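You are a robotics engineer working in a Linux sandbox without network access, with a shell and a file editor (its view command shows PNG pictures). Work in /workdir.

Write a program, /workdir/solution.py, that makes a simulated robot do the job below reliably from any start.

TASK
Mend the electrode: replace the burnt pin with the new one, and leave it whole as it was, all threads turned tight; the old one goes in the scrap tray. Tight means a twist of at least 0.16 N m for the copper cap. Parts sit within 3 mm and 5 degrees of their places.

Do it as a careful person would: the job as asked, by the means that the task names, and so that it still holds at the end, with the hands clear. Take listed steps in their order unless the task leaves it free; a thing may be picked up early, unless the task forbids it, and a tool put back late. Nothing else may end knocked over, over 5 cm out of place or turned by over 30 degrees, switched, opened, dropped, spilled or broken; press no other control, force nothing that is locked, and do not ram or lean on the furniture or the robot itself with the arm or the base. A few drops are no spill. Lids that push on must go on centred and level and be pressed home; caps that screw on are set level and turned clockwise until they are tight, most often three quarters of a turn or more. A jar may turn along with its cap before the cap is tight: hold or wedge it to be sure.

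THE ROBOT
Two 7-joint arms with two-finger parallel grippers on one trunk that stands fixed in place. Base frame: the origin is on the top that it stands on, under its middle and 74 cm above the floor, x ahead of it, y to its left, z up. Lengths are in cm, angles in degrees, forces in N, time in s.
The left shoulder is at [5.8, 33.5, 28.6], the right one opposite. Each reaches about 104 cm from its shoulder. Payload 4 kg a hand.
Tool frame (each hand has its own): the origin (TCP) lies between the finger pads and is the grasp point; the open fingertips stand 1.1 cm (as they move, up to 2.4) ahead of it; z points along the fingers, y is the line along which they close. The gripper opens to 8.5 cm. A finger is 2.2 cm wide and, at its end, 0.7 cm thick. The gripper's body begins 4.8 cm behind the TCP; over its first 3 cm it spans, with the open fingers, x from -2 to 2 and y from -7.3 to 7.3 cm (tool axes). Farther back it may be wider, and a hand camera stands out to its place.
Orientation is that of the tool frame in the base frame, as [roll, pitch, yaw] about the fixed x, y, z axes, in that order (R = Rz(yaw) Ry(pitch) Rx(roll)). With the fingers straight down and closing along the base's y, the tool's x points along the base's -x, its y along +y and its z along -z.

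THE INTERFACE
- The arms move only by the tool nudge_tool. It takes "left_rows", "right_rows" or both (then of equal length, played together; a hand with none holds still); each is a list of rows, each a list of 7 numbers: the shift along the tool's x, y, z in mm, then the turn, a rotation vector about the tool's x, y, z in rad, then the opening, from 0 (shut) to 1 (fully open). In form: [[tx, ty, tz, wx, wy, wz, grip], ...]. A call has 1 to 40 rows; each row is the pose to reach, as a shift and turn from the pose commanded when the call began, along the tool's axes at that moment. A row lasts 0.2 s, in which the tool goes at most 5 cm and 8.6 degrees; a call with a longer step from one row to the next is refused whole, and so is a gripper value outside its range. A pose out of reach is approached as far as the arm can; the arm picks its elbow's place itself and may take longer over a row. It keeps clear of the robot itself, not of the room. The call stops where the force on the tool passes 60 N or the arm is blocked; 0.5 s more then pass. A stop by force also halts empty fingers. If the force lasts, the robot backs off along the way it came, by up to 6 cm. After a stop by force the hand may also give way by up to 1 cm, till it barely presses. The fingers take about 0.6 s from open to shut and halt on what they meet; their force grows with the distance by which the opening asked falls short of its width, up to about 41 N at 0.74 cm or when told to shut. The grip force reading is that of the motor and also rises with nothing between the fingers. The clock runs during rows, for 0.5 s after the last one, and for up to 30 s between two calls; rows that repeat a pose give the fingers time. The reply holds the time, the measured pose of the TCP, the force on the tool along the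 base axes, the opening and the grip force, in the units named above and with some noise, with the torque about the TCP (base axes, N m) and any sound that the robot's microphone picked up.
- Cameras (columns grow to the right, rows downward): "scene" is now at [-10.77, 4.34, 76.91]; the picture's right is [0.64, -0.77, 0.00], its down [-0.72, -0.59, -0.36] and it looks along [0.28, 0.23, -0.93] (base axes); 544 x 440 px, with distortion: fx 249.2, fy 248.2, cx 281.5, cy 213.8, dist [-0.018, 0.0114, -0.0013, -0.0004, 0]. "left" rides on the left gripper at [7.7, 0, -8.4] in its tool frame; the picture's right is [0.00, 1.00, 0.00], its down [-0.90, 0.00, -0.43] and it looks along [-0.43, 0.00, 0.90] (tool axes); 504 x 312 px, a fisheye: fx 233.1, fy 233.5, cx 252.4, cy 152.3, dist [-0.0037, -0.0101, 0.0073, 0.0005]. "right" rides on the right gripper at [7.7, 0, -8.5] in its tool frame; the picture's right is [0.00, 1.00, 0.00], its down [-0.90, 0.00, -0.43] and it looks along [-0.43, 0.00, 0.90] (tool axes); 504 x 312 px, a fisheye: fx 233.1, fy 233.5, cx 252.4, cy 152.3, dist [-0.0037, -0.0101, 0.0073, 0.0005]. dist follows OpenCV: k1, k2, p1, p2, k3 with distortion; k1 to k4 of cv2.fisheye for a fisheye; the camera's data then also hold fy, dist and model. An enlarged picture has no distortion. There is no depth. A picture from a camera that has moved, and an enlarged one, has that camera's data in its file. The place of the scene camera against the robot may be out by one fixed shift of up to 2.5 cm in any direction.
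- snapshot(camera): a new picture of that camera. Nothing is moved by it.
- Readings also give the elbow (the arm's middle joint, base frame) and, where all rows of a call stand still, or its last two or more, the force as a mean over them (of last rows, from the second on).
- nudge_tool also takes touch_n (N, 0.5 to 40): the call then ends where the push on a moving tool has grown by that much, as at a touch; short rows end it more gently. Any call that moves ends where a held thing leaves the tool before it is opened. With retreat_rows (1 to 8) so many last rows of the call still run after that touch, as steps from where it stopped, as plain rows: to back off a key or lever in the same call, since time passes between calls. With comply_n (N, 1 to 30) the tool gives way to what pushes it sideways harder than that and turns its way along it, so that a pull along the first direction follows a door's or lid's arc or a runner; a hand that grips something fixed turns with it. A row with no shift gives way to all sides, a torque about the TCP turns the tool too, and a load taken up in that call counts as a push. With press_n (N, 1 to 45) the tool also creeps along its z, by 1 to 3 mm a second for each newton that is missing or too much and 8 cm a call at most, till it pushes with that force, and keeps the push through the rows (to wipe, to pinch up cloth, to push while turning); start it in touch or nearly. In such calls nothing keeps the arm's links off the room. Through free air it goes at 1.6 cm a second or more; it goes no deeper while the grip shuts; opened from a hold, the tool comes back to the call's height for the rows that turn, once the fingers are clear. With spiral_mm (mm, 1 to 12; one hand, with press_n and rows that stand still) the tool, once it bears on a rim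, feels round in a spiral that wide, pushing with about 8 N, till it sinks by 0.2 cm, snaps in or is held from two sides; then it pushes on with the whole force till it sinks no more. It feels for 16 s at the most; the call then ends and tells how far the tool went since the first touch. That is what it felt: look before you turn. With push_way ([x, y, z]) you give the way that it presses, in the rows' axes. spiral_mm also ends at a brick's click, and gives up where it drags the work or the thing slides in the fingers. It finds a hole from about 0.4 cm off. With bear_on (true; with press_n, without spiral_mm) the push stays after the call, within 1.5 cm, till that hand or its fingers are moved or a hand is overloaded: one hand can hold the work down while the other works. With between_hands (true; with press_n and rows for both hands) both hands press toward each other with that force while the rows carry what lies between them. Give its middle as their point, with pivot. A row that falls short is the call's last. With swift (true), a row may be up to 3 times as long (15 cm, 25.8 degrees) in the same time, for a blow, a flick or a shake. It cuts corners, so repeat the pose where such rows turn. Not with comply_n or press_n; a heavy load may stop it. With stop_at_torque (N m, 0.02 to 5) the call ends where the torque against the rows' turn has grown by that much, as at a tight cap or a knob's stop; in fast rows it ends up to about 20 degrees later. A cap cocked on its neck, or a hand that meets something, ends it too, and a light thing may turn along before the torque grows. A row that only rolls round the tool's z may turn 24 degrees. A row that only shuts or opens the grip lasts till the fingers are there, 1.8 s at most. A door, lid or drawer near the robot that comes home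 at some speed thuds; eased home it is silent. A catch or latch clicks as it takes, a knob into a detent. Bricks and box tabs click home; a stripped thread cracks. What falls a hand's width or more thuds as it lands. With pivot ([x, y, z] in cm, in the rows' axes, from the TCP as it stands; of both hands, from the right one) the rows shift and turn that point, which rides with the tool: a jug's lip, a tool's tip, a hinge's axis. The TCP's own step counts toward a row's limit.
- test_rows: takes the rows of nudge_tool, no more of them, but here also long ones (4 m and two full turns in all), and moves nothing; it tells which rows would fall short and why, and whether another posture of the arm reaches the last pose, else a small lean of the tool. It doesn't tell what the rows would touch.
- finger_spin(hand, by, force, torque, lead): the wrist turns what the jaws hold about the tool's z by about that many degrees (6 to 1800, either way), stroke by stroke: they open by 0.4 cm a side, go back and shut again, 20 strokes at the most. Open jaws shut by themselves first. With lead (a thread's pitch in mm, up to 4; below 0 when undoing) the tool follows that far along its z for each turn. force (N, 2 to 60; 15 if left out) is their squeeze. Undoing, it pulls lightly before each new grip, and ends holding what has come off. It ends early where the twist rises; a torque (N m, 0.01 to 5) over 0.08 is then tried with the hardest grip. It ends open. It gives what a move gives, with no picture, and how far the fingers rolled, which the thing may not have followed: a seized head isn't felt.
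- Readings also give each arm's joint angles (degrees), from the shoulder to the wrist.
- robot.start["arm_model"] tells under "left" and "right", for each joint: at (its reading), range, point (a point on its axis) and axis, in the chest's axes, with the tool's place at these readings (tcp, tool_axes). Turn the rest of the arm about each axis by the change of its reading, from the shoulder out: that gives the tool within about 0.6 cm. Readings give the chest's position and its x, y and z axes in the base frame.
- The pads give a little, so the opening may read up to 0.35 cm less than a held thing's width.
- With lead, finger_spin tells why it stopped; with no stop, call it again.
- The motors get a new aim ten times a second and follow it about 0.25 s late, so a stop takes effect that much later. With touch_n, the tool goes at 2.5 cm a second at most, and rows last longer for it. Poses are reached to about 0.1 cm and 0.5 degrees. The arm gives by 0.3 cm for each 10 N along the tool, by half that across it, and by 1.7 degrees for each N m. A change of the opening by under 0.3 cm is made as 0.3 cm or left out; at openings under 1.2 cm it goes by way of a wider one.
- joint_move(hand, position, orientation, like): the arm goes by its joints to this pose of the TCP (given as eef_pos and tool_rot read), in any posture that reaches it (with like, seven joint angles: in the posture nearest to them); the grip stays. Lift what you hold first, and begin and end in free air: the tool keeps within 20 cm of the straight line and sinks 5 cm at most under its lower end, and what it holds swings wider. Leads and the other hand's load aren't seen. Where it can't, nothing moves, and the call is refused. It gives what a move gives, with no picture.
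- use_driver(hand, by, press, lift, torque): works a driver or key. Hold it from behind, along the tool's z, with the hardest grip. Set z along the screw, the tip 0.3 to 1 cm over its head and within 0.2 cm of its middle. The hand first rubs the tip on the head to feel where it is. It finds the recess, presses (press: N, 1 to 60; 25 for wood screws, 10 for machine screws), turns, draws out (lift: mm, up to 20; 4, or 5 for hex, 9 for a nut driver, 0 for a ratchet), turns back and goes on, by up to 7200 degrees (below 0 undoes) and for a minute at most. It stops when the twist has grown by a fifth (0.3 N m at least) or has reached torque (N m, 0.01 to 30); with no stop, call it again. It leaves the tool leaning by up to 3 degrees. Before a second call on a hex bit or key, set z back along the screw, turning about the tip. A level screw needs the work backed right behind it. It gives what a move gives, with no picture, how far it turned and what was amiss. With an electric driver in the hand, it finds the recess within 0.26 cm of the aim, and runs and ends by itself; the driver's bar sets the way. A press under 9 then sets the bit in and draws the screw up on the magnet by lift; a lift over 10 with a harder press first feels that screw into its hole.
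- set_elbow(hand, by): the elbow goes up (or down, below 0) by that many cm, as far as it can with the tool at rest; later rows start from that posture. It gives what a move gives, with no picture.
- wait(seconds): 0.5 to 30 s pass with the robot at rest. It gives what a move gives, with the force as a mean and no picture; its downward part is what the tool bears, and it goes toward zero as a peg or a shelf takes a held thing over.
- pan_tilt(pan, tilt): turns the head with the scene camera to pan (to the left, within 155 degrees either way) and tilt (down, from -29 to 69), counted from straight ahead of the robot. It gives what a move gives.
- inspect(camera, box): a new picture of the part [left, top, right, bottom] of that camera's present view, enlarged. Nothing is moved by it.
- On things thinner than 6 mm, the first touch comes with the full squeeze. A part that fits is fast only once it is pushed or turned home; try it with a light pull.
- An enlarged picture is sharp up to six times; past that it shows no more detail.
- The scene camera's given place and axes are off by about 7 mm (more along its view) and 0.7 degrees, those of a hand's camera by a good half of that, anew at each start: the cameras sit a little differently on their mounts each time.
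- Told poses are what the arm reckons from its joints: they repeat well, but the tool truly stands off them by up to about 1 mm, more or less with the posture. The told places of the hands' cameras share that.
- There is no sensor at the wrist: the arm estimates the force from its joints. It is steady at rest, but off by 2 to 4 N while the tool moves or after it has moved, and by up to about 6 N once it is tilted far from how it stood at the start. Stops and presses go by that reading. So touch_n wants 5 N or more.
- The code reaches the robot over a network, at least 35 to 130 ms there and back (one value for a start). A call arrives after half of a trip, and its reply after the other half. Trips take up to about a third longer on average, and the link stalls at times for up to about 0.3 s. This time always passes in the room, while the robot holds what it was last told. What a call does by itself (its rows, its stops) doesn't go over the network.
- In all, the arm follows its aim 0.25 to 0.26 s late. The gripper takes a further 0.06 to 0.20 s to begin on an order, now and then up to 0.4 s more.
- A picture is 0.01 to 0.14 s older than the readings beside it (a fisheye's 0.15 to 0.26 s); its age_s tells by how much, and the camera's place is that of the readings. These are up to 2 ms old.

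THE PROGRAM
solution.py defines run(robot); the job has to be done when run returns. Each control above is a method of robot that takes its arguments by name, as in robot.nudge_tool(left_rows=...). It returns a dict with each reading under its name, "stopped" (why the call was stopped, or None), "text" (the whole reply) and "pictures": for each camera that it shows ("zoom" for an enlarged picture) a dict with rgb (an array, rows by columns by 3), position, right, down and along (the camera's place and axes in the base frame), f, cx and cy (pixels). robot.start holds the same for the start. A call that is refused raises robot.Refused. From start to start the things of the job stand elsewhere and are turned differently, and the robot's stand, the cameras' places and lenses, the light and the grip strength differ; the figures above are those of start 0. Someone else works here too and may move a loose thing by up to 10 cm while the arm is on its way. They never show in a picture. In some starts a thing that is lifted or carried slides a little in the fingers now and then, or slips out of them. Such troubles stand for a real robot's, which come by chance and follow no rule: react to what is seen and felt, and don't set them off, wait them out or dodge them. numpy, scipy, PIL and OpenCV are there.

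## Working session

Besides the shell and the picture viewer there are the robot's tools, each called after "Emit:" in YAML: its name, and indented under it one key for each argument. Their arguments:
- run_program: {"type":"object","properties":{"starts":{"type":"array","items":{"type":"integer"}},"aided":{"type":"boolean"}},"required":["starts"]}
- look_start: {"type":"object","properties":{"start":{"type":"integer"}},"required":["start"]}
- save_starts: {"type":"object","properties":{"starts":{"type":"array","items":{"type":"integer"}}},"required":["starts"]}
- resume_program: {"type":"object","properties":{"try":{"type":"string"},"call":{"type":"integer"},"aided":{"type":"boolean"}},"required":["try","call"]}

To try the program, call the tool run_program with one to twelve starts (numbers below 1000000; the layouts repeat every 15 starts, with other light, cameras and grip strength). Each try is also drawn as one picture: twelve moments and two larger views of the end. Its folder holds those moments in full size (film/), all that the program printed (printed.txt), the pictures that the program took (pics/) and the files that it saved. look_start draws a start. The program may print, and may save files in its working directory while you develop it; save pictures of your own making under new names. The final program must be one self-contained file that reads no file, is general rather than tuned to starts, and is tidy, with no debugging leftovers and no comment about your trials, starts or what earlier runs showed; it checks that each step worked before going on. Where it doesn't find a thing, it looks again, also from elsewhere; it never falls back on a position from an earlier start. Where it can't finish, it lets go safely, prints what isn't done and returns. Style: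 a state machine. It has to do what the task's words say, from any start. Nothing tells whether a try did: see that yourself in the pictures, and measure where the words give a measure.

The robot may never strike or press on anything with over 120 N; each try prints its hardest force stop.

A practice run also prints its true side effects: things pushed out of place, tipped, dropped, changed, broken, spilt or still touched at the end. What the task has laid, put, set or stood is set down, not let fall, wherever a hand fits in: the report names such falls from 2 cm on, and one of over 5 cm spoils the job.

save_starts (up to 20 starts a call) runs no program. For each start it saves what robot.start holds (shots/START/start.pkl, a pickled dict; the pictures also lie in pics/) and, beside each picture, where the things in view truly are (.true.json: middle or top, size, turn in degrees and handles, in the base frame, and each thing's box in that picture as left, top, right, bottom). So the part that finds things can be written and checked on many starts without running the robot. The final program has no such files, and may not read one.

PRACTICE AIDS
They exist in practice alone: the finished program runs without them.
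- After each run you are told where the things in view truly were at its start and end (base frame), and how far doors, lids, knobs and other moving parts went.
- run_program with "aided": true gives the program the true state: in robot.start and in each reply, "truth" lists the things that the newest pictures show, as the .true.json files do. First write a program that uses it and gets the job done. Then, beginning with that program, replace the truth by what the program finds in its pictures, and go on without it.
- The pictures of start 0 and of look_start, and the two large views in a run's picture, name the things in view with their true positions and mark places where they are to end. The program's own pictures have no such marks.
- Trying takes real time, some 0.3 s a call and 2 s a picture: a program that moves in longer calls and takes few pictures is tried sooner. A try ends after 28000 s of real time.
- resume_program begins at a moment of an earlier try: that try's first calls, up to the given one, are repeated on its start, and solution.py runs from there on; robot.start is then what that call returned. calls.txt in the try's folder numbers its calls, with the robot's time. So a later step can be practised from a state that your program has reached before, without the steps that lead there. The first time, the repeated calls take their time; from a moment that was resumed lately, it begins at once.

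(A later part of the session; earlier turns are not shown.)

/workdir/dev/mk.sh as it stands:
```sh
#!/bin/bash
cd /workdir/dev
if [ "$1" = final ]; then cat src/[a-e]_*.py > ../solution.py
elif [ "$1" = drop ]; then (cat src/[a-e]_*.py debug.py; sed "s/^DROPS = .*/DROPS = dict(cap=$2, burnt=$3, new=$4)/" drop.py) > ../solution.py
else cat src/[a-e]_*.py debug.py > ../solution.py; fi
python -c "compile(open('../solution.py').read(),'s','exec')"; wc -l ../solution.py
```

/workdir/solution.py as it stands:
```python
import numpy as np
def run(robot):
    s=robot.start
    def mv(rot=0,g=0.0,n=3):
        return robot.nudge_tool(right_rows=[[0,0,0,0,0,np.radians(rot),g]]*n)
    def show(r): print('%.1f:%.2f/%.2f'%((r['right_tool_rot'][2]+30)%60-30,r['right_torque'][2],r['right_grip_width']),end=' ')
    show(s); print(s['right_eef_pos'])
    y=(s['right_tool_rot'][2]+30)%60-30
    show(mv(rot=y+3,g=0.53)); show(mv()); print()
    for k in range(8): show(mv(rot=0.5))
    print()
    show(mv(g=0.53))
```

```bash
cd /workdir && bash dev/mk.sh final && cmp solution.py dev/bak/final_v8.py && cmp solution.py runs/059_start33353/solution.py && cmp solution.py runs/058_start1507/solution.py && echo "identical to the tested file"; head -8 solution.py; tail -16 solution.py; grep -c -i "truth\|open(\|pickle\|debug\|imwrite" solution.py; echo; grep -v "^Done" runs/058_*/printed.txt runs/059_*/printed.txt; echo; grep -l "^Done" runs/058_*/printed.txt runs/059_*/printed.txt | wc -l
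```

```text
1737 ../solution.py
identical to the tested file
"""Mends the welding electrode: cap off, burnt pin to the scrap tray, new pin in, cap on tight.

Lengths are in cm, angles in degrees.  The parts are found in the hand cameras' pictures: a colour
template gives the rough place, and the part's known outline, fitted to the edges of an enlarged
picture, gives the exact one.  Each camera is first calibrated on the fingers of its own hand.
"""
from collections import Counter, namedtuple
from contextlib import suppress

def run(robot):
    job = Job(robot)
    state, failed, visits = "survey", False, Counter()
    while state:
        visits[state] += 1
        if visits[state] > job.MAX_VISITS:
            job.give_up(robot)
            return
        try:
            if failed:
                failed, state = False, job.recover(state)
            state = getattr(job, state)()
        except (Setback, robot.Refused) as trouble:
            print(f"{state}: {trouble}")
            failed = True
0

runs/058_start1507/printed.txt:take_cap: the copper cap slipped out of the fingers
runs/058_start1507/printed.txt:take_cap: the copper cap is no longer where it was
runs/058_start1507/printed.txt:put_cap: the copper cap slipped out of the fingers
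runs/058_start1507/printed.txt:take_cap: the copper cap slipped out of the fingers
runs/058_start1507/printed.txt:take_cap: the right arm was stopped: stopped in row 3 (right hand): the held thing left the tool; the commanded pose is now the measured one
runs/058_start1507/printed.txt:take_cap: the hand met something on its way down to the copper cap
runs/059_start33346/printed.txt:unscrew: the copper cap slipped out of the fingers

24
```

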